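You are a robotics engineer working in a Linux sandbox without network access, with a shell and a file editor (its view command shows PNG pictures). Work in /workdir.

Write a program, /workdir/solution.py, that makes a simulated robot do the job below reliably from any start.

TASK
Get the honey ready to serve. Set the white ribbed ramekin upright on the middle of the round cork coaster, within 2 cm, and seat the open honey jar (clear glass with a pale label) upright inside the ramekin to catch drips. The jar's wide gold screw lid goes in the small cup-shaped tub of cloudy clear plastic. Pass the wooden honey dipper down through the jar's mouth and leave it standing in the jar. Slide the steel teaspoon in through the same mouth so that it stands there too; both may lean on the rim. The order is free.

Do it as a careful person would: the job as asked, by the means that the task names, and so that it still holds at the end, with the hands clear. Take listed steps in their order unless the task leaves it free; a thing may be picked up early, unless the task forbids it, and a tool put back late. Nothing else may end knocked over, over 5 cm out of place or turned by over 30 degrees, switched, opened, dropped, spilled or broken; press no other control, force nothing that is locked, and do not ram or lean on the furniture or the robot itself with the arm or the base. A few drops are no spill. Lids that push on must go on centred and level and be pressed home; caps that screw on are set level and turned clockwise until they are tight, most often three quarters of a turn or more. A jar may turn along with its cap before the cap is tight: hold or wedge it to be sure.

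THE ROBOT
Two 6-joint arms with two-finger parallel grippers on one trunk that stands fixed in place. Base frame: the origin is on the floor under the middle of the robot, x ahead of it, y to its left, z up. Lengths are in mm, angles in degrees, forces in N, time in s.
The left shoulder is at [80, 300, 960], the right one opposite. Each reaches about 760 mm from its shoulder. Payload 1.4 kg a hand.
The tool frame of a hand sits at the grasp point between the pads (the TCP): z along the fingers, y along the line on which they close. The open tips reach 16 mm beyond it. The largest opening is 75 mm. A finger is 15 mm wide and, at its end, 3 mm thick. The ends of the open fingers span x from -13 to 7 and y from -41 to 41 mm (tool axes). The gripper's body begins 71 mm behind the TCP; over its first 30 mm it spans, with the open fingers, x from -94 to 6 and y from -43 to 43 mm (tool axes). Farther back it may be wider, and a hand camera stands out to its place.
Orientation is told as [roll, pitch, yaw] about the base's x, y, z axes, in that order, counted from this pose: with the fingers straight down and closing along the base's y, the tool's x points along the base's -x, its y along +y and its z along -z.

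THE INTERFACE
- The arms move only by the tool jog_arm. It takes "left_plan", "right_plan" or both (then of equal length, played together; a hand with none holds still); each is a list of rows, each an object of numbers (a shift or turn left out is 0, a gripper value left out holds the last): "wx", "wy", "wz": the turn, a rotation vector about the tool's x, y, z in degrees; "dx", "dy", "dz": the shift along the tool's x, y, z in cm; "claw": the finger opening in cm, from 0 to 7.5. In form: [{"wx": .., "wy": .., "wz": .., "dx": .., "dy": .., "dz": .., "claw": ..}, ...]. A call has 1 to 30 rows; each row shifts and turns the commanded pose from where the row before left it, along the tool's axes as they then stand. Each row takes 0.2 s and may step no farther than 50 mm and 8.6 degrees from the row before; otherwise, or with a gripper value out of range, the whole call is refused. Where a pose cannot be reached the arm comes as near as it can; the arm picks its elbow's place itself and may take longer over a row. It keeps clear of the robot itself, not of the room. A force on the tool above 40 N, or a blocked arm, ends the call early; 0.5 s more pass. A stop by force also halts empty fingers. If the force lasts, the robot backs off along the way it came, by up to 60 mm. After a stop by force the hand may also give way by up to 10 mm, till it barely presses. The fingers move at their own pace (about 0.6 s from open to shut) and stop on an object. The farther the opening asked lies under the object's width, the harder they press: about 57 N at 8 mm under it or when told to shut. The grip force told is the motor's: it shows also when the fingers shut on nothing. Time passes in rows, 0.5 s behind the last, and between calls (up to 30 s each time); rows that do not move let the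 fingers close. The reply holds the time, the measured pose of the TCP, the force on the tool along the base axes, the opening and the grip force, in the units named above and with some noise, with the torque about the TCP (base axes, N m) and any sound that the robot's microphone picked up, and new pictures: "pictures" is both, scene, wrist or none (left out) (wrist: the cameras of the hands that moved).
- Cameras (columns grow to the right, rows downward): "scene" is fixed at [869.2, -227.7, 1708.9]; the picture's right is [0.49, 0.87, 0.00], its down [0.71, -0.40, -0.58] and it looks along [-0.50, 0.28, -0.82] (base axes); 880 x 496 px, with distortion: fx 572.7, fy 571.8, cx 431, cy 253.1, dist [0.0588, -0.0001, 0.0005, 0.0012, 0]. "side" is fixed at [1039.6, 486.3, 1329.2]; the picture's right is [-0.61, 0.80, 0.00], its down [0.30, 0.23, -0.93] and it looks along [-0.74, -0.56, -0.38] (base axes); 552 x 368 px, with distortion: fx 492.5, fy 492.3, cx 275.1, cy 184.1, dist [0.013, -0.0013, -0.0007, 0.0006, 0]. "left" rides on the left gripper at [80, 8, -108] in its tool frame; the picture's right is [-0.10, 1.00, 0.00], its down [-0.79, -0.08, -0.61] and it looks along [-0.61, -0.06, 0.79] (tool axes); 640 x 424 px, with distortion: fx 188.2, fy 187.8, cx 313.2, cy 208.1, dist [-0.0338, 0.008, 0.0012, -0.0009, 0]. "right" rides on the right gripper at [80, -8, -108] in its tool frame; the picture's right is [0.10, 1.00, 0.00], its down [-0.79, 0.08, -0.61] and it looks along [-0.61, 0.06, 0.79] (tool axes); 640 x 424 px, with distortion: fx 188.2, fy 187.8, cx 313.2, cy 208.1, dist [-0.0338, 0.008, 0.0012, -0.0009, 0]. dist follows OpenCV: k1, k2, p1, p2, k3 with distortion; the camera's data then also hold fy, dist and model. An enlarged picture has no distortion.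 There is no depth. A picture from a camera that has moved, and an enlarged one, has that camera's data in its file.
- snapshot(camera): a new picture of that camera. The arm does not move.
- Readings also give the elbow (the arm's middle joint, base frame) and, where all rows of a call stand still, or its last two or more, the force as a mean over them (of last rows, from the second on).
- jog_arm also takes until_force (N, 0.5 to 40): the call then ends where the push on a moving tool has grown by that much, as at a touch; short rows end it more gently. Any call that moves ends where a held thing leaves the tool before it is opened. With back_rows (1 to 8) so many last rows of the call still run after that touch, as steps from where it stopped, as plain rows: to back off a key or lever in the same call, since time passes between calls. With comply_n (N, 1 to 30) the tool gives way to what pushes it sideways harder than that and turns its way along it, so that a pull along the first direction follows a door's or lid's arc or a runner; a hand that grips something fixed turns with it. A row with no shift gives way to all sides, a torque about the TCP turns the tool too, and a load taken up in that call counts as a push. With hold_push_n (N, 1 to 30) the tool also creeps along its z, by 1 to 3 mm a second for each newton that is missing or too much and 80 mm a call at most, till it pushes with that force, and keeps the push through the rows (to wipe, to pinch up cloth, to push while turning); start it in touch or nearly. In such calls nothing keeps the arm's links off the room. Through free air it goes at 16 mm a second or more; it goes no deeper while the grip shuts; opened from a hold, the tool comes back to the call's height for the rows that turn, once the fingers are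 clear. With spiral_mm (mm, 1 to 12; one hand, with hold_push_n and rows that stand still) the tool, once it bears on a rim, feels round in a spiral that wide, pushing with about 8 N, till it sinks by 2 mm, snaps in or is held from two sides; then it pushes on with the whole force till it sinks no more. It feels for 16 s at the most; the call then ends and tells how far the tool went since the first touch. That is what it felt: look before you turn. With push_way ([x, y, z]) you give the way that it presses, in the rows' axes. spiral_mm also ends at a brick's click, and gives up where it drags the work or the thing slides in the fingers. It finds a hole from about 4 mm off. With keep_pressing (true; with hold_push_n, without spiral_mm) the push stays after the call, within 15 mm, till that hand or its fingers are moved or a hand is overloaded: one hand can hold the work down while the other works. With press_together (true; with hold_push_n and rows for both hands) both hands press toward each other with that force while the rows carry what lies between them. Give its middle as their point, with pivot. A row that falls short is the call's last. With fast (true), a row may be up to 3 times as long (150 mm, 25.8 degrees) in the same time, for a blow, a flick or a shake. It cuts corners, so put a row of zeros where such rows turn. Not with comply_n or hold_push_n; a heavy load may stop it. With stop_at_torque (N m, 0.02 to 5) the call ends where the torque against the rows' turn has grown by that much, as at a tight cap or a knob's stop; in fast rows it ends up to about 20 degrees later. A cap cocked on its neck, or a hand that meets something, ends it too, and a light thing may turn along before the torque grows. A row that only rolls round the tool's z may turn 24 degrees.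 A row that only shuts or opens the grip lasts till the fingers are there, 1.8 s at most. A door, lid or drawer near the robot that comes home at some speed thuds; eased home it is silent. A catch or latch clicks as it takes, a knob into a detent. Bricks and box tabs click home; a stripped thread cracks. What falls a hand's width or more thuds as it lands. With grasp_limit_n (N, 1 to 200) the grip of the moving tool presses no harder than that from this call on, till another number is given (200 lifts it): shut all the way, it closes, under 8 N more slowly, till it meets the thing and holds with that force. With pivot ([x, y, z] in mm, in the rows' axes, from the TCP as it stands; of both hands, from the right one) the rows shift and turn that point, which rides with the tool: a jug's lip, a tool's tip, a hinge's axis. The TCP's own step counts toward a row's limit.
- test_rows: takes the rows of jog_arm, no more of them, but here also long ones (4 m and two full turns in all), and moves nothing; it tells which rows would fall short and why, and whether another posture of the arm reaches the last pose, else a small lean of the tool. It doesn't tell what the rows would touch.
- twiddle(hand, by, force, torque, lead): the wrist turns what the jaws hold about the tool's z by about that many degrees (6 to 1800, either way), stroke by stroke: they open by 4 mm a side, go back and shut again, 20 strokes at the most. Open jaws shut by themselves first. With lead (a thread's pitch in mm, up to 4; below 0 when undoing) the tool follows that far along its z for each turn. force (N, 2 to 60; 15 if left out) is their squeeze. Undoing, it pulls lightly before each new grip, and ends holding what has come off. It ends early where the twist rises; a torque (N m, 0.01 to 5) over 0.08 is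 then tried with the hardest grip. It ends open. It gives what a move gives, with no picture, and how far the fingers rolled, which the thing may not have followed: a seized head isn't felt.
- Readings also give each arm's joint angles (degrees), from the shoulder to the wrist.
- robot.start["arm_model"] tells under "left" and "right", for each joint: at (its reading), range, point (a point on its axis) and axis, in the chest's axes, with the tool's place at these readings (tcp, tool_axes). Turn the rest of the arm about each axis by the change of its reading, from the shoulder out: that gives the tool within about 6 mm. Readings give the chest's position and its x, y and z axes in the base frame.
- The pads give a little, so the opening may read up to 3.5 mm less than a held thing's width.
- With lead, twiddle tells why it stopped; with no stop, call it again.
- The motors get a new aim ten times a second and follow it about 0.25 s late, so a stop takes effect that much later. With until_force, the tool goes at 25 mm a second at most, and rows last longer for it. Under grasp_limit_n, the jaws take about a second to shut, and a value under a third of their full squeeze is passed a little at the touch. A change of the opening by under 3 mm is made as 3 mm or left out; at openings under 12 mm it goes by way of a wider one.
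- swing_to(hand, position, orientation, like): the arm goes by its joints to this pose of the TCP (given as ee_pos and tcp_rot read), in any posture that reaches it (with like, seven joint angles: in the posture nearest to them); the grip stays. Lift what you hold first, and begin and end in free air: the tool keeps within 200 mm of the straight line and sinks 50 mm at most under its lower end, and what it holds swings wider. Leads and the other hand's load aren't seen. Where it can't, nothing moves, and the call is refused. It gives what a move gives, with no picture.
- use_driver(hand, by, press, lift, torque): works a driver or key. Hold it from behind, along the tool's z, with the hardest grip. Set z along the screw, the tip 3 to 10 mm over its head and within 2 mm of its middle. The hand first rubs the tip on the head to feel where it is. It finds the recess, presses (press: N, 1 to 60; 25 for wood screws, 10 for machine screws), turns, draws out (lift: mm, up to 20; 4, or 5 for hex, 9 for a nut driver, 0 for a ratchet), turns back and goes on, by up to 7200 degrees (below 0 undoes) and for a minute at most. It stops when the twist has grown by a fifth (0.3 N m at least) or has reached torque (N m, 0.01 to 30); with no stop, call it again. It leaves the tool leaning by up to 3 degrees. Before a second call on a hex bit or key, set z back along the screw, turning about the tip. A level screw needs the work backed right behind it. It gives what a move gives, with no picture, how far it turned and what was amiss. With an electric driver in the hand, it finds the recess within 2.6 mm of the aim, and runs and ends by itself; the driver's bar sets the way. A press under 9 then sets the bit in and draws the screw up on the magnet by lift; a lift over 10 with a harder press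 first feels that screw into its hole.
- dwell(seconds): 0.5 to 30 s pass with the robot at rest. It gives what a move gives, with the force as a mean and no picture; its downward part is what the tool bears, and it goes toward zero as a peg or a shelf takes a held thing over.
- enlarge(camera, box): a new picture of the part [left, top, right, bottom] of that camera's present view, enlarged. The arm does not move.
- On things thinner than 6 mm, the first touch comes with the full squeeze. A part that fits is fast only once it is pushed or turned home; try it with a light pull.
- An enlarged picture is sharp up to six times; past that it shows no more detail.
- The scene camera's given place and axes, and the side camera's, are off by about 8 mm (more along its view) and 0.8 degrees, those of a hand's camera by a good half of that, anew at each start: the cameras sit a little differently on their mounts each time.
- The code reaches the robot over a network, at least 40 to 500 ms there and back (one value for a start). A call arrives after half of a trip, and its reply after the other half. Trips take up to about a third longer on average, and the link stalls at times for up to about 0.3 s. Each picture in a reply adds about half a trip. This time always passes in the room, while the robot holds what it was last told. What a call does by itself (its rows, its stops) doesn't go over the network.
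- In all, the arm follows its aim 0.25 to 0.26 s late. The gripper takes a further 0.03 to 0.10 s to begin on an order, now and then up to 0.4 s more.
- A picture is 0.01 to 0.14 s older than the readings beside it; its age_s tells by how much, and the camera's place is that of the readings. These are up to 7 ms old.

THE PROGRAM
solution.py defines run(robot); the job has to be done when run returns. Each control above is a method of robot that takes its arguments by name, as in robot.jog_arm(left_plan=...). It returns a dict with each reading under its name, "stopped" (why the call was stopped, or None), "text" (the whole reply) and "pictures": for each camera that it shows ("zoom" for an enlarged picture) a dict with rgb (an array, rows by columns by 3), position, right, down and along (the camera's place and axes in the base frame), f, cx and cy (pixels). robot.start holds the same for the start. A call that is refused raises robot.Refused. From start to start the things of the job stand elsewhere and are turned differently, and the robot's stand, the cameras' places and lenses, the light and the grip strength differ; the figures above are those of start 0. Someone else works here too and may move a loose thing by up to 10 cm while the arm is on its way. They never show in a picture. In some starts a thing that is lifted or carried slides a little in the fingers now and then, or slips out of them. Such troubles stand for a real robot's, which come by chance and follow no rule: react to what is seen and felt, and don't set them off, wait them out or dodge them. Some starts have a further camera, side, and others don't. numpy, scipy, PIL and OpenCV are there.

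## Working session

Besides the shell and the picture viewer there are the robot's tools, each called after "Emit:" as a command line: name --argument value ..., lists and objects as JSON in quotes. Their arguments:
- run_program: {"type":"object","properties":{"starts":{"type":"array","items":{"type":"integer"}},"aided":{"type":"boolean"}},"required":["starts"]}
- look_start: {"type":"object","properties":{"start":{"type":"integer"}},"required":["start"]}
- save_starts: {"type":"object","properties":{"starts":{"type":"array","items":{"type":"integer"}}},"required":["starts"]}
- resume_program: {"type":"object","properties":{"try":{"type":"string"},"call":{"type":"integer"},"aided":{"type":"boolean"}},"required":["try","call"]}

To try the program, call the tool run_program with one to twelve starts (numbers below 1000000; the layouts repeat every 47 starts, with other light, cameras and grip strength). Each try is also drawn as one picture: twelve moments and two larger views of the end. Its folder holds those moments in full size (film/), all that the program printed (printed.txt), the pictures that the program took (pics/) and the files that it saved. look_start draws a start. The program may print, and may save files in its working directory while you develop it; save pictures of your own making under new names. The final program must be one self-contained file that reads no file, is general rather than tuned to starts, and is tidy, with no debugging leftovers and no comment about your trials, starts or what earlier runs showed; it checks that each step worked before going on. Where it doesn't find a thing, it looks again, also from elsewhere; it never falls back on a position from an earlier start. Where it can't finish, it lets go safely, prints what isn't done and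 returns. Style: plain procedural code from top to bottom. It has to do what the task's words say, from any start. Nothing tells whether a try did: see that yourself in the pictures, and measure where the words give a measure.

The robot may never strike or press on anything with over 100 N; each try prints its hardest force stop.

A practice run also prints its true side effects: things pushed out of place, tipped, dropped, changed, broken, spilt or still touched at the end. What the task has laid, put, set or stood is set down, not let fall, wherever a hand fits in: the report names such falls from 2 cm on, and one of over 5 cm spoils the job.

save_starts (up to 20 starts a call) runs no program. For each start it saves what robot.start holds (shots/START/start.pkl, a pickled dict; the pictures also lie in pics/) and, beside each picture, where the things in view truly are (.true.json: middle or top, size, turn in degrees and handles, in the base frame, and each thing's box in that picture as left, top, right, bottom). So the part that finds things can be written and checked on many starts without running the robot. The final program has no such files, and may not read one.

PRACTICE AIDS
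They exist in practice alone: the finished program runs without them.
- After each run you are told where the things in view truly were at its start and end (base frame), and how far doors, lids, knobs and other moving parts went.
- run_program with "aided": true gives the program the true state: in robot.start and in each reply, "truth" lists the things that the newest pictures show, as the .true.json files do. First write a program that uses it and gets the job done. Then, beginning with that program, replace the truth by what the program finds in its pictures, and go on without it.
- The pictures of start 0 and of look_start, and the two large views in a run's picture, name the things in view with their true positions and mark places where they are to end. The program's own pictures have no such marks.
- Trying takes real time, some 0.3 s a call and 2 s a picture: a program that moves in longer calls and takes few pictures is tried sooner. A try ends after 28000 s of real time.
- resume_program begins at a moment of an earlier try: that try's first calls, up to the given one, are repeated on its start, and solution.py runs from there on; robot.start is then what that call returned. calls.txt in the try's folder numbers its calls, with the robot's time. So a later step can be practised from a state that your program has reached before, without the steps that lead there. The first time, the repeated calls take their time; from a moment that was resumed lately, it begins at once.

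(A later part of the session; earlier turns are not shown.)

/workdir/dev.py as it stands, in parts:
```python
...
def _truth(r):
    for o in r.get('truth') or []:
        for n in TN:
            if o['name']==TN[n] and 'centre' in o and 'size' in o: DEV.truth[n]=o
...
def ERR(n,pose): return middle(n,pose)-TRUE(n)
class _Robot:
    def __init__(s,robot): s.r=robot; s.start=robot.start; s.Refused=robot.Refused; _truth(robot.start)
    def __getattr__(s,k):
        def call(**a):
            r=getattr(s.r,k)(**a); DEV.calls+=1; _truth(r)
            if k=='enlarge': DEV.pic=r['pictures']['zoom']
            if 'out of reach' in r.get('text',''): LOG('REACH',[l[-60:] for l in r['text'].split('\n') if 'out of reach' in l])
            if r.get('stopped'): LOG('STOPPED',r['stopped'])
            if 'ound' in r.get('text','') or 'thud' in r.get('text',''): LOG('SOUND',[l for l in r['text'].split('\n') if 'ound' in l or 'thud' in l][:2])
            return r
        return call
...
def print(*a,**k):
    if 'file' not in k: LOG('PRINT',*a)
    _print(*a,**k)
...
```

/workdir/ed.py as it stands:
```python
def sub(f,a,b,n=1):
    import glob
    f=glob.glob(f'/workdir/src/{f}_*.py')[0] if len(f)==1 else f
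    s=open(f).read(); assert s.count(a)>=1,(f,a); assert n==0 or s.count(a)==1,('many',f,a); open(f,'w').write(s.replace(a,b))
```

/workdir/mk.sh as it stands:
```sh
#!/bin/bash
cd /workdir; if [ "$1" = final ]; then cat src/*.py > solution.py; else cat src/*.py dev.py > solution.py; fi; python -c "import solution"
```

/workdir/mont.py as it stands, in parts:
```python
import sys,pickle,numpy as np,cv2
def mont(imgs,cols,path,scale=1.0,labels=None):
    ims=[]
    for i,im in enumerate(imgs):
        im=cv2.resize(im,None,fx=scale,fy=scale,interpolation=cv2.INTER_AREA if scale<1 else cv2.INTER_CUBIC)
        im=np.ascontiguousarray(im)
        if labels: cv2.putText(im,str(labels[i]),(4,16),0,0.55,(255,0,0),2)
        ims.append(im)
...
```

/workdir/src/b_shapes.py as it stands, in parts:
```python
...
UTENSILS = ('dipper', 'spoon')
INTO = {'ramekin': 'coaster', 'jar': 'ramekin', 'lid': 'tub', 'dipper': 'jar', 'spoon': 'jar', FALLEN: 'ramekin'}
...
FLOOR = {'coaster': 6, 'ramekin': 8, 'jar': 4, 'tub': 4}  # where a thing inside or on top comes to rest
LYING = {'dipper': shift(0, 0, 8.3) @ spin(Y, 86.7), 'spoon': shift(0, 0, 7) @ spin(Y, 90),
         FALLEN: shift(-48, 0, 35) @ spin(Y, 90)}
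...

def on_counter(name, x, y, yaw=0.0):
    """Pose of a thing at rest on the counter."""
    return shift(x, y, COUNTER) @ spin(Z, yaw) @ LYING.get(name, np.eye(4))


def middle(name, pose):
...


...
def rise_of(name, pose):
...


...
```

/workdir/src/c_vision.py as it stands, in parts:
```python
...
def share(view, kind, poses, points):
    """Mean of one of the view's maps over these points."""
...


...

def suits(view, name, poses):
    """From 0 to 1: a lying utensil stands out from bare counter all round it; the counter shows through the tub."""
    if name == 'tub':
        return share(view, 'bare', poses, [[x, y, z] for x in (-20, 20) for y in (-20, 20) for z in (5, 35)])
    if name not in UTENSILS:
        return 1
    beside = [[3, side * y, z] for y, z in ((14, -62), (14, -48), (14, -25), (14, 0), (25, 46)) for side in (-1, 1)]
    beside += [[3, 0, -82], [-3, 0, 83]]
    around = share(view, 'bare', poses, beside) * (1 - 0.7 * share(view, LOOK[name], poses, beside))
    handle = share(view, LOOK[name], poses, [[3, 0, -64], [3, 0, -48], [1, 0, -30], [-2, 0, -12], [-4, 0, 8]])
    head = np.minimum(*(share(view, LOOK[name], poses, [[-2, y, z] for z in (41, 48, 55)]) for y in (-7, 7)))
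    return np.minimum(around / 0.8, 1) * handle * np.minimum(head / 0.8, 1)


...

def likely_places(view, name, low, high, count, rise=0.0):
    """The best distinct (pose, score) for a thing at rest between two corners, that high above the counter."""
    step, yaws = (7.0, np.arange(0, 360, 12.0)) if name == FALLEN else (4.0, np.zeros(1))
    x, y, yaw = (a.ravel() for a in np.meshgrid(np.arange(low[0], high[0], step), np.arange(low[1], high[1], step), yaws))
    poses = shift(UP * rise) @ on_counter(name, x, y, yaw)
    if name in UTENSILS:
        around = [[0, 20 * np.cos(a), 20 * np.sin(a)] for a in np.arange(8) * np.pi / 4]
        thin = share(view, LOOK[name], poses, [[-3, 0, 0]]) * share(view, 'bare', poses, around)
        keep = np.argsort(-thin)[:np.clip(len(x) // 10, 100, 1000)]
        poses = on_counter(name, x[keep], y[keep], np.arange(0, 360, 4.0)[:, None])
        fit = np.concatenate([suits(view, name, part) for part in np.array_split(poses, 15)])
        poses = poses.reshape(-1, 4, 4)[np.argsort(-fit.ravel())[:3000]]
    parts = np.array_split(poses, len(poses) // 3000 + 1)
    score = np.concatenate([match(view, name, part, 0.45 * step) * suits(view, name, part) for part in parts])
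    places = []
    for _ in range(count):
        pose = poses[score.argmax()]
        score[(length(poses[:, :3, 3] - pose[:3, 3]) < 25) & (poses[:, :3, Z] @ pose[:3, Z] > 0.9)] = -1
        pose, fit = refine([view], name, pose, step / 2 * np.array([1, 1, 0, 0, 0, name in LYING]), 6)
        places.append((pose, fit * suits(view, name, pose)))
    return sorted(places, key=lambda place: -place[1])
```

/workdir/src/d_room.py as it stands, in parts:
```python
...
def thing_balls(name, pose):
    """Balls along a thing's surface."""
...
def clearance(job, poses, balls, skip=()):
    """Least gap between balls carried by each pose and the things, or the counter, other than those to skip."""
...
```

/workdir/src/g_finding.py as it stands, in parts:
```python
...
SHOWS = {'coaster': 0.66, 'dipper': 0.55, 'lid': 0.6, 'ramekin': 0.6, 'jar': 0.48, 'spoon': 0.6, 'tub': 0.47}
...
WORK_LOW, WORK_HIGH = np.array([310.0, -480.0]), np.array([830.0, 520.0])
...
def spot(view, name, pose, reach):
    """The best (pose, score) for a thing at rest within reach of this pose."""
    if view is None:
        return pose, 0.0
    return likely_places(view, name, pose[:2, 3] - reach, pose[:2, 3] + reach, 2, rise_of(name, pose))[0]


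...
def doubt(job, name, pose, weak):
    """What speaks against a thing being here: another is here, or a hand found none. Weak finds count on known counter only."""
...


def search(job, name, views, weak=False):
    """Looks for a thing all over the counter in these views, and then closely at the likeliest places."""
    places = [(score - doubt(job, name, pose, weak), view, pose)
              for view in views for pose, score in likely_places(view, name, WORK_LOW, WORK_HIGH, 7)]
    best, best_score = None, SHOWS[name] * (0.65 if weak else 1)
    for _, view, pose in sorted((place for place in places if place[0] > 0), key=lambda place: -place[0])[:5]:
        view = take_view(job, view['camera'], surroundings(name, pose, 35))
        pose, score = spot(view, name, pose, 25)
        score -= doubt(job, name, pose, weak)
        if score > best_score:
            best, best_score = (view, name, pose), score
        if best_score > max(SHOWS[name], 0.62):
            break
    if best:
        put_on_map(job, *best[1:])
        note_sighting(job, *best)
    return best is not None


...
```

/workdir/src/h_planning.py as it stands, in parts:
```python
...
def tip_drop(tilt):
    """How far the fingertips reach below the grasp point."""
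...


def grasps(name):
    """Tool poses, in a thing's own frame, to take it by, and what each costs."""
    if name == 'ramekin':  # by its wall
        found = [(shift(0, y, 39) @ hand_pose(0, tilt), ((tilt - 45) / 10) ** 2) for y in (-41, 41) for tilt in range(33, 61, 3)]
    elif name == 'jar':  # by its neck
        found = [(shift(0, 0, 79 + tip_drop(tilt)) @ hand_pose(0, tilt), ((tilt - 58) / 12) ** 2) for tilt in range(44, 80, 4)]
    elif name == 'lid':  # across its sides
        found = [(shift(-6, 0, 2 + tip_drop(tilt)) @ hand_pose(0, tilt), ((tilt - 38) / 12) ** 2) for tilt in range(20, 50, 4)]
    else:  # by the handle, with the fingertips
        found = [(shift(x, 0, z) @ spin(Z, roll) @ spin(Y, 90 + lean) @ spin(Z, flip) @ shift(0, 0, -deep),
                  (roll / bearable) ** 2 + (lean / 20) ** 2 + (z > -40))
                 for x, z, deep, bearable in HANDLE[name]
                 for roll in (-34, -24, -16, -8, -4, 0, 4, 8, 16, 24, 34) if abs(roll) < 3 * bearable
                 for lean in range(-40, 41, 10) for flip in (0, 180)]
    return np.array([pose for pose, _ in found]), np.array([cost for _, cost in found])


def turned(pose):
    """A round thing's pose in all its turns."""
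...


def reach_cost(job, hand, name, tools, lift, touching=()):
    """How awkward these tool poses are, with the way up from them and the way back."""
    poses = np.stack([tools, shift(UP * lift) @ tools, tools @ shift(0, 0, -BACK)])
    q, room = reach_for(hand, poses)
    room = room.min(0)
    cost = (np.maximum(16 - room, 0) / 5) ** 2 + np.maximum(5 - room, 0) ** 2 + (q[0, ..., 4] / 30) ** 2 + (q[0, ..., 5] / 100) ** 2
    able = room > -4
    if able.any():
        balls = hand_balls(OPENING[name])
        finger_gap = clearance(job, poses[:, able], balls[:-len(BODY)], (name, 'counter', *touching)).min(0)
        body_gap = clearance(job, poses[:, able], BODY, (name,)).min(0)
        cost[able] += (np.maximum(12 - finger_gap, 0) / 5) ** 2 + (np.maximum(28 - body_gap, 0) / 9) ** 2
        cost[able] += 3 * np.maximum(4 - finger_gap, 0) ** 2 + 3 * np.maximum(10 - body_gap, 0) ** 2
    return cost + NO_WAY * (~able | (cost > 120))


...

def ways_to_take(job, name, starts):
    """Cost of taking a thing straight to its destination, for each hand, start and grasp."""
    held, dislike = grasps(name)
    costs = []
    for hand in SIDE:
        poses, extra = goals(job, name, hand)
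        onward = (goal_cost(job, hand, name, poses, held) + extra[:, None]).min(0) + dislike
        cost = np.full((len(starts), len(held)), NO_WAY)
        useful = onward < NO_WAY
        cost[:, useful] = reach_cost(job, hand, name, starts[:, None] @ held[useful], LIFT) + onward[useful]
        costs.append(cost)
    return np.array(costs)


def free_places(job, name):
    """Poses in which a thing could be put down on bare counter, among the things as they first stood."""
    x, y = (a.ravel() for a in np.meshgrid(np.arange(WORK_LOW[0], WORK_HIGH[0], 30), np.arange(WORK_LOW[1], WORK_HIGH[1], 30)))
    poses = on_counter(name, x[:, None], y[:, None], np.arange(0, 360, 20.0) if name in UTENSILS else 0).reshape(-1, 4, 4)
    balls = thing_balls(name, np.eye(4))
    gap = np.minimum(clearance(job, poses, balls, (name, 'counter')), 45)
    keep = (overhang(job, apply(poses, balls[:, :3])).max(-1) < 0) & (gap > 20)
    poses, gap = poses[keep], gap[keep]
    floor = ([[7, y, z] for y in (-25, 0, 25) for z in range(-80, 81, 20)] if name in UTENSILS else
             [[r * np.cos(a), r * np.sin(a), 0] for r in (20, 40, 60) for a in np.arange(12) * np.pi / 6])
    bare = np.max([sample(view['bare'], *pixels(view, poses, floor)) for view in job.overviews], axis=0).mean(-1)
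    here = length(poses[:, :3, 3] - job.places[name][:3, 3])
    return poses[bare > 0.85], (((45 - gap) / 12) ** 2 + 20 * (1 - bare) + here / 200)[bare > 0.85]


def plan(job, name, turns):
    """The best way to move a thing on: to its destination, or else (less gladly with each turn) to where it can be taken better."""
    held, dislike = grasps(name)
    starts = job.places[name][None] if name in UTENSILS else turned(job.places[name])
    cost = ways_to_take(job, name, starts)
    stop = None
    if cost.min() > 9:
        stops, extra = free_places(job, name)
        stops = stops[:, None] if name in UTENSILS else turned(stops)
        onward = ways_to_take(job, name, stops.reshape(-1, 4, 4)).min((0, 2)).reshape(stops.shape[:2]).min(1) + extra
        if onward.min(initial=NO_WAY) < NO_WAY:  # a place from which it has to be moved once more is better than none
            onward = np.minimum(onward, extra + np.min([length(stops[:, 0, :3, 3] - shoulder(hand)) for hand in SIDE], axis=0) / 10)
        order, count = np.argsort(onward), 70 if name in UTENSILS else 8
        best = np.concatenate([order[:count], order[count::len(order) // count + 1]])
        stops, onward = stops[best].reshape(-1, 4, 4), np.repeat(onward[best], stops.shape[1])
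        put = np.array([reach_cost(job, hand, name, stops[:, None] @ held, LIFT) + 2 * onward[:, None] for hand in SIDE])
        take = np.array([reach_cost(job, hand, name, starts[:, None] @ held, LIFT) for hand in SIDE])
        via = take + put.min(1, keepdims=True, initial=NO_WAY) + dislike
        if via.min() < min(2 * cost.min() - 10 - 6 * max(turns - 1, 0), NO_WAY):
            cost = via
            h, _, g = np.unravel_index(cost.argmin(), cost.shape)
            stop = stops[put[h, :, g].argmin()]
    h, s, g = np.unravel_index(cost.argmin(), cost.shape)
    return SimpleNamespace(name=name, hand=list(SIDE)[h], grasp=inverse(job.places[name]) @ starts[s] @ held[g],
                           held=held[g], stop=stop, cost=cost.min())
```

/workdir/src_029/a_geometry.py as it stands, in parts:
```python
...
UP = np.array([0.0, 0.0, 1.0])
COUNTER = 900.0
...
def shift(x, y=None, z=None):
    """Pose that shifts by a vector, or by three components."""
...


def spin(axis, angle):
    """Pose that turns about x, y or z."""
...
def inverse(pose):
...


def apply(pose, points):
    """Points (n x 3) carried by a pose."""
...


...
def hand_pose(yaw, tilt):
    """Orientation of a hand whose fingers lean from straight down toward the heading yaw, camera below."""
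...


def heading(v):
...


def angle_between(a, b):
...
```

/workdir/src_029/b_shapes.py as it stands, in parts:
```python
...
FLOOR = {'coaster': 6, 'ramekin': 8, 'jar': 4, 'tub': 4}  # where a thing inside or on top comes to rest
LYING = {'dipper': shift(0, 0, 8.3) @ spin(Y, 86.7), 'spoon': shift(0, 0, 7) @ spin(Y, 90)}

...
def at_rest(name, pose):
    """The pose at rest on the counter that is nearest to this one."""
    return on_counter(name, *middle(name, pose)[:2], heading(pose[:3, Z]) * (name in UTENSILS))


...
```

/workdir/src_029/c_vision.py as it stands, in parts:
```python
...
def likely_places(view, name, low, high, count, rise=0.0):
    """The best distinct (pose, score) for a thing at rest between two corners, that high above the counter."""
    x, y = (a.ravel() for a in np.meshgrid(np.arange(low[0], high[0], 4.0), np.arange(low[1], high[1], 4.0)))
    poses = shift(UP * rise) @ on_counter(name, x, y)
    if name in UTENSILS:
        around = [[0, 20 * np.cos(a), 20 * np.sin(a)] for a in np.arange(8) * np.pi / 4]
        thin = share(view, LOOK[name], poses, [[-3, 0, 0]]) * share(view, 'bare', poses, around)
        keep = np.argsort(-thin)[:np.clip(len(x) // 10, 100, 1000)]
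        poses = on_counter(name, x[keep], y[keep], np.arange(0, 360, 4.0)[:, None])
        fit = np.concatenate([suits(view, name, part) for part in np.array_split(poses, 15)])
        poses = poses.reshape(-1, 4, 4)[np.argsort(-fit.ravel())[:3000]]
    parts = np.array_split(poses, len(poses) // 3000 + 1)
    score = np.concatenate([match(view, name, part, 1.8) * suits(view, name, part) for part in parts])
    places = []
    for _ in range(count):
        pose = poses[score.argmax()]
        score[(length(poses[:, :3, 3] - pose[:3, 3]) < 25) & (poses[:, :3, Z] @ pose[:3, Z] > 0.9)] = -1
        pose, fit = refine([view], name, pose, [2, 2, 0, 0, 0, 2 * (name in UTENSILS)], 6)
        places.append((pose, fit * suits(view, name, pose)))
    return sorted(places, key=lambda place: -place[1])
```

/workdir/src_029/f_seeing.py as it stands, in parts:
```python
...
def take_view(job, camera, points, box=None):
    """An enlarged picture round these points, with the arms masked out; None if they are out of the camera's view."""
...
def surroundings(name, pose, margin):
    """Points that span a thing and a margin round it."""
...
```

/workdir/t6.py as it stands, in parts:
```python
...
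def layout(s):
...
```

View /workdir/v/m.png

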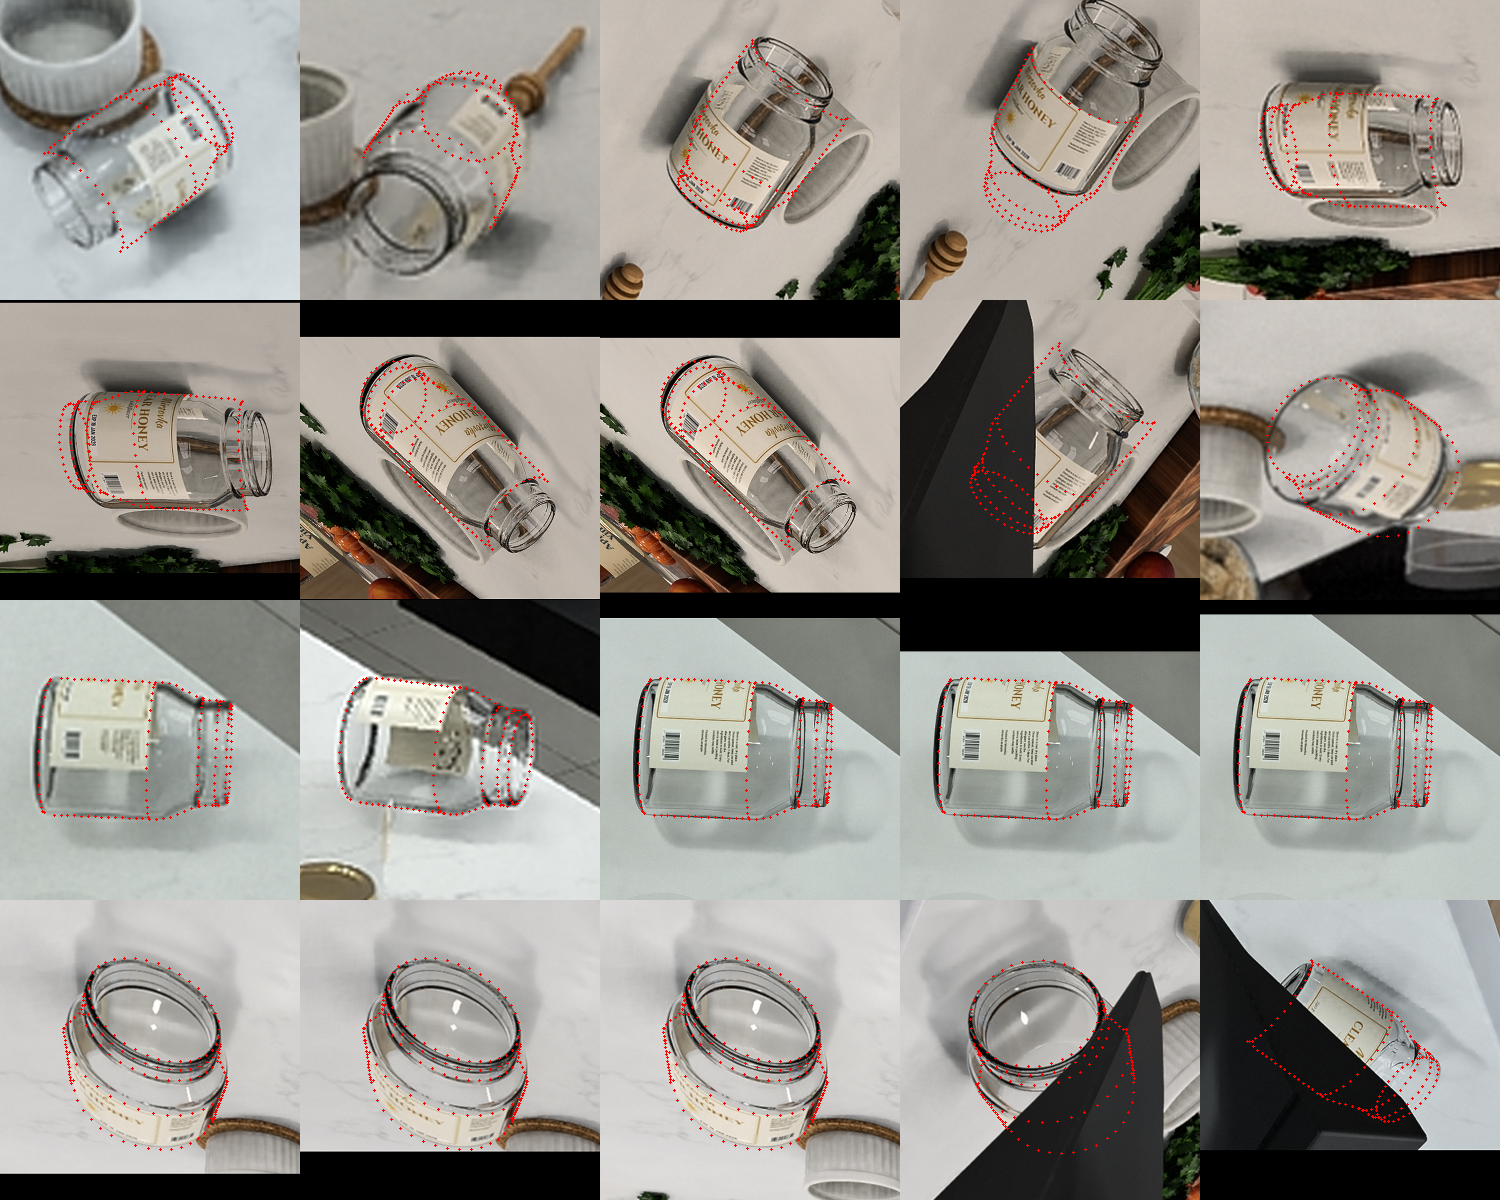

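```bash
cd /workdir && cp src_029/b_shapes.py src_029/c_vision.py src_029/d_room.py src/ && cat > e2.py <<'E'
from ed import sub
sub('b',"""'spoon': shift(0, 0, 7) @ spin(Y, 90)}""","""'spoon': shift(0, 0, 7) @ spin(Y, 90), 'jar': shift(-48, 0, 35) @ spin(Y, 90)}""")
sub('b','''def on_counter(name, x, y, yaw=0.0):
    """Pose of a thing at rest on the counter."""
    return shift(x, y, COUNTER) @ spin(Z, yaw) @ LYING.get(name, np.eye(4))
''','''def on_counter(name, x, y, yaw=None):
    """Pose of a thing at rest on the counter: upright, or lying with this heading."""
    return shift(x, y, COUNTER) if yaw is None else shift(x, y, COUNTER) @ spin(Z, yaw) @ LYING[name]


def lies(name, pose):
    """Whether a thing would come to rest on its side: a utensil, or a jar that has fallen over."""
    return name in UTENSILS or name == 'jar' and pose[2, Z] < 0.5
''')
sub('b',"""heading(pose[:3, Z]) * (name in UTENSILS))""","""heading(pose[:3, Z]) if lies(name, pose) else None)""")
sub('c','''def suits(view, name, poses):
    """From 0 to 1: a lying utensil stands out from bare counter all round it; the counter shows through the tub."""
    if name == 'tub':
        return share(view, 'bare', poses, [[x, y, z] for x in (-20, 20) for y in (-20, 20) for z in (5, 35)])
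    if name not in UTENSILS:
        return 1
''','''def suits(view, name, poses, lying):
    """From 0 to 1: a utensil stands out from bare counter all round it; the counter shows through tub and fallen jar."""
    if name == 'tub':
        return share(view, 'bare', poses, [[x, y, z] for x in (-20, 20) for y in (-20, 20) for z in (5, 35)])
    if name == 'jar' and lying:
        return np.minimum(share(view, 'bare', poses, [[0, y, z] for y in (-25, -8, 8, 25) for z in (15, 35, 55, 70)]) / 0.6, 1)
    if not lying:
        return 1
''')
sub('c','''def likely_places(view, name, low, high, count, rise=0.0):
    """The best distinct (pose, score) for a thing at rest between two corners, that high above the counter."""
    x, y = (a.ravel() for a in np.meshgrid(np.arange(low[0], high[0], 4.0), np.arange(low[1], high[1], 4.0)))
    poses = shift(UP * rise) @ on_counter(name, x, y)
    if name in UTENSILS:
        around = [[0, 20 * np.cos(a), 20 * np.sin(a)] for a in np.arange(8) * np.pi / 4]
''','''def likely_places(view, name, lying, low, high, count, rise=0.0):
    """The best distinct (pose, score) for a thing at rest between two corners, that high above the counter."""
    x, y = (a.ravel() for a in np.meshgrid(np.arange(low[0], high[0], 4.0), np.arange(low[1], high[1], 4.0)))
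    yaws = np.arange(0, 360, 8.0 if name == 'jar' else 360)[:, None] if lying else None
    poses = shift(UP * rise) @ on_counter(name, x, y, yaws).reshape(-1, 4, 4)
    if name in UTENSILS:
        around = [[0, 20 * np.cos(a), 20 * np.sin(a)] for a in np.arange(8) * np.pi / 4]
''')
sub('c','suits(view, name, part)','suits(view, name, part, lying)',0)
sub('c','suits(view, name, pose)))','suits(view, name, pose, lying)))')
sub('c','2 * (name in UTENSILS)], 6)','2 * lying], 6)')
sub('g','''likely_places(view, name, pose[:2, 3] - reach, pose[:2, 3] + reach, 2, rise_of(name, pose))[0]''',
'''likely_places(view, name, lies(name, pose), centre - reach, centre + reach, 2, rise_of(name, pose))[0]''')
sub('g','''        return pose, 0.0
    return likely_places''','''        return pose, 0.0
    centre = middle(name, pose)[:2]
    return likely_places''')
sub('g','''    places = [(score - doubt(job, name, pose, weak), view, pose)
              for view in views for pose, score in likely_places(view, name, WORK_LOW, WORK_HIGH, 7)]
    best, best_score = None, SHOWS[name] * (0.65 if weak else 1)
    for _, view, pose in sorted((place for place in places if place[0] > 0), key=lambda place: -place[0])[:5]:
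        view = take_view(job, view['camera'], surroundings(name, pose, 35))
        pose, score = spot(view, name, pose, 25)
        score -= doubt(job, name, pose, weak)
        if score > best_score:
            best, best_score = (view, name, pose), score
        if best_score > max(SHOWS[name], 0.62):
            break
''','''    areas = [(name in UTENSILS, WORK_LOW, WORK_HIGH)]
    if name == 'jar' and job.known_counter is not None:  # it may have fallen over
        areas.append((True, job.known_counter[0] - 60, job.known_counter[1] + 60))
    best, best_score = None, SHOWS[name] * (0.65 if weak else 1)
    for area in areas:
        places = [(score - doubt(job, name, pose, weak), view, pose)
                  for view in views for pose, score in likely_places(view, name, *area, 7)]
        for _, view, pose in sorted((place for place in places if place[0] > 0), key=lambda place: -place[0])[:5]:
            if best_score < max(SHOWS[name], 0.62):
                view = take_view(job, view['camera'], surroundings(name, pose, 35))
                pose, score = spot(view, name, pose, 25)
                score -= doubt(job, name, pose, weak)
                if score > best_score:
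                    best, best_score = (view, name, pose), score
''')
sub('h','''def grasps(name):
    """Tool poses, in a thing's own frame, to take it by, and what each costs."""
''','''def grasps(name, lying):
    """Tool poses, in a thing's own frame, to take it by, and what each costs."""
''')
sub('h','''    elif name == 'jar':  # by its neck
''','''    elif name == 'jar' and lying:
        found = [(shift(0, 0, 79 + tip_drop(min(tilt, 80))) @ hand_pose(0, tilt) @ spin(Z, flip), ((tilt - 75) / 20) ** 2)
                 for tilt in (*range(44, 80, 4), 84, 92) for flip in (0, 180)]
    elif name == 'jar':  # by its neck
''')
sub('h','''def reach_cost(job''','''def alike(name, pose, lying):
    """The turns of a thing at rest that a hand can take it in."""
    if lying:
        return pose[..., None, :, :] @ spin(Z, np.array([0, -9, 9, -18, 18] if name == 'jar' else [0]))
    return turned(pose)


def reach_cost(job''')
sub('h','''def ways_to_take(job, name, starts):
    """Cost of taking a thing straight to its destination, for each hand, start and grasp."""
    held, dislike = grasps(name)
''','''def ways_to_take(job, name, starts, held, dislike):
    """Cost of taking a thing straight to its destination, for each hand, start and grasp."""
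''')
sub('h','''def free_places(job, name):''','''def free_places(job, name, lying):''')
sub('h','''    poses = on_counter(name, x[:, None], y[:, None], np.arange(0, 360, 20.0) if name in UTENSILS else 0).reshape(-1, 4, 4)
''','''    poses = on_counter(name, x[:, None], y[:, None], np.arange(0, 360, 20.0) if lying else None).reshape(-1, 4, 4)
''')
sub('h','''    floor = ([[7, y, z] for y in (-25, 0, 25) for z in range(-80, 81, 20)] if name in UTENSILS else
             [[r * np.cos(a), r * np.sin(a), 0] for r in (20, 40, 60) for a in np.arange(12) * np.pi / 6])
''','''    if lying:
        floor = apply(inverse(LYING[name]), np.array([[x, y, 0] for x in range(-80, 81, 20) for y in (-25, 0, 25)]))
    else:
        floor = [[r * np.cos(a), r * np.sin(a), 0] for r in (20, 40, 60) for a in np.arange(12) * np.pi / 6]
''')
sub('h','''    held, dislike = grasps(name)
    starts = job.places[name][None] if name in UTENSILS else turned(job.places[name])
    cost = ways_to_take(job, name, starts)
''','''    lying = lies(name, job.places[name])
    held, dislike = grasps(name, lying)
    starts = alike(name, job.places[name], lying)
    cost = ways_to_take(job, name, starts, held, dislike)
''')
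sub('h','''        stops, extra = free_places(job, name)
        stops = stops[:, None] if name in UTENSILS else turned(stops)
        onward = ways_to_take(job, name, stops.reshape(-1, 4, 4)).min((0, 2)).reshape(stops.shape[:2]).min(1) + extra
''','''        stops, extra = free_places(job, name, lying)
        stops = stops[:, None] if lying else turned(stops)
        onward = ways_to_take(job, name, stops.reshape(-1, 4, 4), held, dislike).min((0, 2)).reshape(stops.shape[:2]).min(1) + extra
''')
sub('h','70 if name in UTENSILS else 8','70 if lying else 8')
E
python3 e2.py; ./mk.sh; grep -n "on_counter(" src/*.py lib.py t6.py; cat t6.py | head -20
```

```text
src/b_shapes.py:40:def on_counter(name, x, y, yaw=None):
src/b_shapes.py:56:    return on_counter(name, *middle(name, pose)[:2], heading(pose[:3, Z]) if lies(name, pose) else None)
src/c_vision.py:138:    poses = shift(UP * rise) @ on_counter(name, x, y, yaws).reshape(-1, 4, 4)
src/c_vision.py:143:        poses = on_counter(name, x[keep], y[keep], np.arange(0, 360, 4.0)[:, None])
src/h_planning.py:113:    poses = on_counter(name, x[:, None], y[:, None], np.arange(0, 360, 20.0) if lying else None).reshape(-1, 4, 4)
lib.py:14:    return on_counter(n,*o[0]['centre'][:2],o[0]['yaw']) if o else None
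from lib import *
from scipy.spatial import ConvexHull
def layout(s):
    th=[o for f in glob.glob(f'shots/{s}/pics/*.true.json') for o in json.load(open(f))['things']]
    return {n:tru(th,n) for n in TN if tru(th,n) is not None}
if __name__=='__main__':
  for s in range(int(sys.argv[1]),int(sys.argv[2])):
    job=SimpleNamespace(places=layout(s),held=None); t0=time.time()
    job.known_counter=ConvexHull(np.concatenate([thing_balls(n,p)[:,:2] for n,p in job.places.items()])).equations
    v={'pose':shift(550,0,2000)@spin(Y,180),'lens':np.array([[100,0,100],[0,100,100],[0,0,1.]]),'bare':np.ones((200,200),np.float32)}; job.overviews=[v]
    line=f'{s:2d} '
    for n in ('lid','ramekin','jar','dipper','spoon'):
        if n not in job.places: line+=f'{n[:3]} ?|'; continue
        for k in range(3):
            p=plan(job,n); T=job.places[n]@p.grasp
            line+=f"{n[:3]} {p.hand[0]} {p.cost:.0f} t{angle_between(T[:3,Z],-UP):.0f}"+(f" a{angle_between(p.held[:3,Z],UP):.0f} b{np.degrees(np.arcsin(abs(T[2,Y]))):.0f}" if n in UTENSILS else '')+('>' if p.stop is not None else '|')
            if p.stop is None: break
            job.places[n]=p.stop
        if n in UTENSILS: del job.places[n]
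        else: job.places[n]=shift(job.places[INTO[n]][:3,3]+UP*FLOOR[INTO[n]])
```

```bash
cd /workdir && sed -i "s/return on_counter(n,\*o\[0\]\['centre'\]\[:2\],o\[0\]\['yaw'\]) if o else None/return on_counter(n,*o[0]['centre'][:2],o[0]['yaw'] if n in UTENSILS else None) if o else None/" lib.py && cat > t35.py <<'E'
from t6 import *
rng=np.random.default_rng(int(sys.argv[1]))
for s in rng.permutation(47)[:12]:
    job=SimpleNamespace(places=layout(s),held=None,done={'lid','ramekin'}); t0=time.time()
    if len(job.places)<7: continue
    m=np.array([p[:2,3] for p in job.places.values()]); job.known_counter=m.min(0)-[12,60],m.max(0)+[30,60]
    job.overviews=[{'pose':shift(550,0,2000)@spin(Y,180),'lens':np.array([[100,0,100],[0,100,100],[0,0,1.]]),'bare':np.ones((200,200),np.float32)}]
    for n in ('lid','ramekin'): job.places[n]=shift(job.places[INTO[n]][:3,3]+UP*FLOOR[INTO[n]])
    a,b=job.places['jar'][:2,3],job.places['ramekin'][:2,3]
    while True:
        P=on_counter('jar',*(a+(b-a)*rng.uniform(0,1)+rng.normal(0,35,2)),rng.uniform(0,360))
        if clearance(job,np.eye(4),thing_balls('jar',P),('jar','counter'))>0: break
    job.places['jar']=P
    line=f"{s:2d} c{b.astype(int)} j{middle('jar',P)[:2].astype(int)} h{heading(P[:3,Z]):.0f} "
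    for k in range(1,6):
        p=plan(job,'jar',k); T=job.places['jar']@p.grasp
        line+=f"{p.hand[0]}{p.cost:.0f} t{angle_between(p.held[:3,Z],-UP):.0f} b{np.degrees(np.arcsin(abs(T[2,Y]))):.0f}"+(f' > {middle("jar",p.stop)[:2].astype(int)} h{heading(p.stop[:3,Z]):.0f} ' if p.stop is not None else ' | ')
        if p.stop is None: break
        job.places['jar']=on_counter('jar',*(middle('jar',p.stop)[:2]+rng.normal(0,4,2)),heading(p.stop[:3,Z])+rng.normal(0,5))
    print(line,f'{time.time()-t0:.0f}s',flush=True)
E
python3 t35.py 0 & python3 t35.py 1 > /tmp/o1; wait; cat /tmp/o1
```

```text
 4 c[511  -5] j[403 -32] h-146 l1 t76 b18 |  0s
18 c[605 -35] j[516 -33] h82 l4 t68 b18 |  0s
 2 c[ 691 -116] j[557 -83] h121 r6 t76 b18 |  0s
42 c[574 -75] j[458 -20] h83 l5 t72 b18 > [430   0] h160 r1 t76 b18 |  1s
21 c[686 -67] j[513  -1] h-118 r118 t68 b18 > [ 580 -210] h180 r115 t68 b9 > [ 580 -210] h180 r115 t68 b0 > [ 580 -210] h180 r115 t68 b0 > [ 580 -210] h180 r115 t68 b0 > [ 580 -210] h180  6s
34 c[576 -31] j[503 -73] h-71 r3 t76 b18 |  0s
20 c[614 -20] j[478 -20] h-87 r2 t68 b18 |  0s
11 c[620  36] j[532  76] h-12 l10000 t44 b0 |  0s
 1 c[ 726 -164] j[ 641 -194] h-40 l10000 t44 b0 |  0s
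19 c[595 -65] j[441 -36] h-161 l2 t68 b18 |  0s
10 c[610 -75] j[474 -23] h52 l8 t76 b18 |  0s
22 c[580  -1] j[439  24] h131 r1 t76 b18 |  0s
23 c[623 -28] j[491  -9] h-129 l5 t76 b18 |  0s
20 c[614 -20] j[506 -58] h-59 r4 t76 b18 |  0s
31 c[580 -69] j[447 -54] h-70 r1 t76 b18 |  0s
 9 c[623 -37] j[530 -58] h-61 r21 t72 b18 > [ 490 -150] h140 r1 t72 b18 |  1s
35 c[618 -66] j[519  -2] h64 l18 t72 b18 > [490  30] h160 r3 t64 b18 |  0s
15 c[600  53] j[432 -43] h137 r1 t76 b18 |  0s
25 c[593 -92] j[400 -10] h92 l8 t52 b18 > [ 460 -150] h140 r1 t72 b18 |  2s
39 c[614  -9] j[482  15] h132 r2 t76 b18 |  0s
 3 c[645 -24] j[484  13] h113 l22 t48 b18 > [550  90] h100 l7 t72 b0 |  1s
42 c[574 -75] j[402 -15] h106 l5 t72 b9 > [430   0] h160 r1 t72 b18 |  2s
22 c[580  -1] j[441  43] h-9 l10000 t44 b0 |  1s
 0 c[589 -43] j[513  47] h172 l7 t60 b9 > [490 150] h100 l4 t64 b18 |  0s
```

```bash
cd /workdir && cat > e2.py <<'E'
from ed import sub
sub('h','''        found = [(shift(0, 0, 79 + tip_drop(min(tilt, 80))) @ hand_pose(0, tilt) @ spin(Z, flip), ((tilt - 75) / 20) ** 2)
                 for tilt in (*range(44, 80, 4), 84, 92) for flip in (0, 180)]
''','''        found = [(shift(0, 0, 91 + abs(tilt - 85) / 10) @ hand_pose(0, tilt) @ spin(Z, flip) @ shift(5, 0, -6), ((tilt - 75) / 25) ** 2)
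                 for tilt in (*range(44, 80, 4), *range(84, 135, 10)) for flip in (0, 180)]
''')
sub('h','np.array([0, -9, 9, -18, 18] if','np.array([0, -11, 11, -22, 22, -33, 33] if')
sub('h','stops = stops[:, None] if lying else turned(stops)','stops = alike(name, stops, lying)')
sub('h',"70 if lying else 8","max(70 // stops.shape[1], 8 + 12 * lying)")
E
python3 e2.py; sed -i 's/\[:12\]/[:20]/' t35.py; python3 t35.py 0 & python3 t35.py 1 > /tmp/o1; wait; cat /tmp/o1
```

```text
 4 c[511  -5] j[403 -32] h-146 l1 t76 b22 |  0s
18 c[605 -35] j[516 -33] h82 l2 t68 b33 |  0s
 2 c[ 691 -116] j[557 -83] h121 r1 t72 b33 |  0s
42 c[574 -75] j[458 -20] h83 l4 t76 b33 |  0s
21 c[686 -67] j[508 -52] h33 l9 t104 b33 > [550  89] h-80 r3 t72 b33 |  1s
34 c[576 -31] j[506  20] h38 l9 t104 b33 > [490  60] h60 l1 t76 b22 |  2s
20 c[614 -20] j[546 -69] h-71 r1 t76 b33 |  0s
11 c[620  36] j[478  39] h-87 r6 t68 b33 |  0s
 1 c[ 726 -164] j[570 -81] h-12 r10 t114 b33 > [ 580 -120] h-80 r1 t76 b33 |  1s
19 c[595 -65] j[499 -90] h104 r1 t76 b33 |  0s
10 c[610 -75] j[496 -97] h176 r3 t76 b11 > [ 490 -180] h-100 r1 t72 b33 |  2s
22 c[580  -1] j[463   5] h60 l1 t76 b22 |  0s
28 c[595  -7] j[481   8] h-152 l1 t72 b33 |  0s
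 6 c[583 -43] j[467 -66] h32 l6 t94 b33 > [460   0] h80 l1 t72 b33 |  1s
30 c[603  36] j[511 -13] h-152 l1 t72 b33 |  0s
 3 c[645 -24] j[511 -37] h-47 r1 t76 b33 |  0s
36 c[573  75] j[474  -4] h-117 l1 t76 b33 |  0s
40 c[569  84] j[529 -26] h-67 r1 t76 b33 |  0s
16 c[610 -40] j[424  21] h-72 r1 t76 b33 |  0s
35 c[618 -66] j[500 -43] h130 r1 t72 b22 |  0s
23 c[623 -28] j[491  -9] h-129 l1 t76 b33 |  0s
20 c[614 -20] j[506 -58] h-59 r1 t76 b22 |  0s
31 c[580 -69] j[447 -54] h-70 r1 t76 b11 |  0s
 9 c[623 -37] j[530 -58] h-61 r2 t76 b33 |  0s
35 c[618 -66] j[471 -17] h135 r1 t72 b22 |  0s
15 c[600  53] j[511 -24] h143 r1 t76 b33 |  0s
25 c[593 -92] j[411 -30] h38 l1 t76 b33 |  0s
39 c[614  -9] j[519 -33] h-1 r119 t114 b22 > [490  30] h80 l3 t76 b33 |  2s
 3 c[645 -24] j[541  19] h46 l5 t94 b33 > [550  90] h80 l1 t76 b33 |  1s
42 c[574 -75] j[513  -2] h-98 l10000 t44 b0 |  3s
22 c[580  -1] j[520 119] h40 l6 t94 b33 > [490 150] h60 l1 t76 b22 |  1s
 0 c[589 -43] j[493  15] h-81 r2 t72 b33 |  0s
28 c[595  -7] j[465 -12] h-77 r2 t68 b11 |  0s
16 c[610 -40] j[483   0] h54 l2 t76 b33 |  0s
 7 c[602 -13] j[420  11] h-9 l6 t104 b22 > [460  30] h-120 l1 t76 b22 |  0s
 6 c[583 -43] j[481 -24] h72 l1 t76 b33 |  0s
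45 c[609  -1] j[443  67] h140 r1 t76 b22 |  0s
24 c[576 -55] j[492 -46] h67 l24 t114 b33 > [460   0] h60 l1 t76 b33 |  1s
17 c[610  30] j[454  -1] h162 r3 t64 b33 |  0s
19 c[595 -65] j[484 -88] h94 r1 t76 b33 |  0s
```

```bash
cd /workdir && cat > e2.py <<'E'
from ed import sub
sub('h','''    able = room > -4
''','''    cost += (name == 'jar') * (tools[..., 2, Y] / 0.35) ** 2  # beside a fallen jar, the lower finger nears the counter
    able = room > -4
''')
E
python3 e2.py; ./mk.sh; sed -n 364,371p runs/029_start2/calls.txt | cut -c1-150; grep -n "swing_to" runs/022_start5/calls.txt | cut -c1-80 | head -12
```

```text
364 475.0 s jog_arm
365 478.8 s jog_arm
366 480.4 s jog_arm
367 485.7 s jog_arm
368 486.7 s swing_to
369 487.0 s enlarge
370 487.6 s enlarge
371 488.0 s enlarge
3:3 5.6 s swing_to
6:6 11.2 s swing_to
23:23 34.2 s swing_to
31:31 50.8 s swing_to
71:71 95.4 s swing_to
122:122 147.3 s swing_to
154:154 182.3 s swing_to
199:199 214.4 s swing_to
222:222 235.5 s swing_to
245:245 260.7 s swing_to
268:268 284.0 s swing_to
291:291 307.1 s swing_to
```

Emit:
resume_program --try "029_start2" --call 368 --aided true

```text
start 2: the program ran to its end; ended at 498 s after 7 calls; force stops 0; side effects: honey jar tipped; honey jar was dropped, not set down; picture: runs/030_start2/film.png
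truly, at the start (base frame, mm): ramekin middle [662.0, -315.0, 923.0], turned 75.0 degrees; coaster middle [691.0, -116.0, 903.0], turned -132.0 degrees; honey jar middle [516.0, -103.0, 948.0], turned -127.0 degrees; lid middle [560.0, 10.0, 907.0], turned -90.0 degrees; clear plastic tub middle [685.0, 77.0, 936.0], turned 46.0 degrees; honey dipper middle [542.0, -236.0, 912.0], turned 69.0 degrees; honey jar top [516.0, -103.0, 904.0], turned -127.0 degrees; teaspoon middle [671.0, 184.0, 907.0], turned -177.0 degrees; parsley sprig middle [762.0, -478.0, 909.0], turned 94.0 degrees; parsley sprig middle [812.0, -435.0, 909.0], turned 86.0 degrees
truly, at the end (base frame, mm): ramekin middle [696.0, -116.0, 929.0], turned 74.0 degrees; coaster middle [691.0, -116.0, 903.0], turned -132.0 degrees; honey jar middle [612.0, -45.0, 935.0], turned 158.0 degrees; lid middle [686.0, 77.0, 911.0], turned -79.0 degrees; clear plastic tub middle [686.0, 77.0, 936.0], turned 46.0 degrees; honey dipper middle [542.0, -236.0, 912.0], turned 69.0 degrees; honey jar top [596.0, -86.0, 935.0], turned 158.0 degrees; teaspoon middle [671.0, 184.0, 907.0], turned -177.0 degrees
EXC KeyError: 'left'
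```

```bash
cd /workdir && cat > e2.py <<'E'
from ed import sub
sub('dev.py','''s.Refused=robot.Refused; _truth(robot.start)
''','''s.Refused=robot.Refused; _truth(robot.start); s.fill()
    def fill(s):
        s.start=dict(s.start); s.start['pictures']=dict(s.start.get('pictures') or {})
        if 'left' not in s.start['pictures'] or 'scene' not in s.start['pictures']:
            s.start['pictures']={}
            for c in ('scene','right','left','side'):
                try: r=s.r.snapshot(camera=c); _truth(r); s.start['pictures'][c]=r['pictures'][c]
                except s.Refused: pass
        if NOSIDE: s.start['pictures'].pop('side',None)
''')
sub('dev.py','class _Robot:','NOSIDE=False\nclass _Robot:')
E
python3 e2.py; ./mk.sh
```

```text
(no output)
```

Emit:
resume_program --try "029_start2" --call 368 --aided true

```text
start 2: the program ran to its end; ended at 1052 s after 534 calls; force stops 0; side effects: honey jar tipped; tub tipped; tub was pushed out of place; tub is still touched; honey jar was dropped, not set down; picture: runs/031_start2/film.png
truly, at the start (base frame, mm): ramekin middle [662.0, -315.0, 923.0], turned 75.0 degrees; coaster middle [691.0, -116.0, 903.0], turned -132.0 degrees; honey jar middle [516.0, -103.0, 948.0], turned -127.0 degrees; lid middle [560.0, 10.0, 907.0], turned -90.0 degrees; clear plastic tub middle [685.0, 77.0, 936.0], turned 46.0 degrees; honey dipper middle [542.0, -236.0, 912.0], turned 69.0 degrees; honey jar top [516.0, -103.0, 904.0], turned -127.0 degrees; teaspoon middle [671.0, 184.0, 907.0], turned -177.0 degrees; parsley sprig middle [762.0, -478.0, 909.0], turned 94.0 degrees; parsley sprig middle [812.0, -435.0, 909.0], turned 86.0 degrees
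truly, at the end (base frame, mm): ramekin middle [696.0, -116.0, 929.0], turned 74.0 degrees; coaster middle [691.0, -116.0, 903.0], turned -132.0 degrees; honey jar middle [612.0, -45.0, 935.0], turned 158.0 degrees; lid middle [303.0, 309.0, 1154.0], turned -115.0 degrees; clear plastic tub middle [289.0, 302.0, 1173.0], turned 1.0 degrees; honey dipper middle [542.0, -236.0, 912.0], turned 69.0 degrees; honey jar top [596.0, -86.0, 935.0], turned 158.0 degrees; teaspoon middle [671.0, 184.0, 907.0], turned -177.0 degrees
Trying again: the fingers missed the lid.
Not done: the lid is not at the tub.
Not done: the ramekin is not at the coaster.
Not done: the jar is not at the ramekin.
Not done: the dipper is not at the jar.
Not done: the spoon is not at the jar.
```

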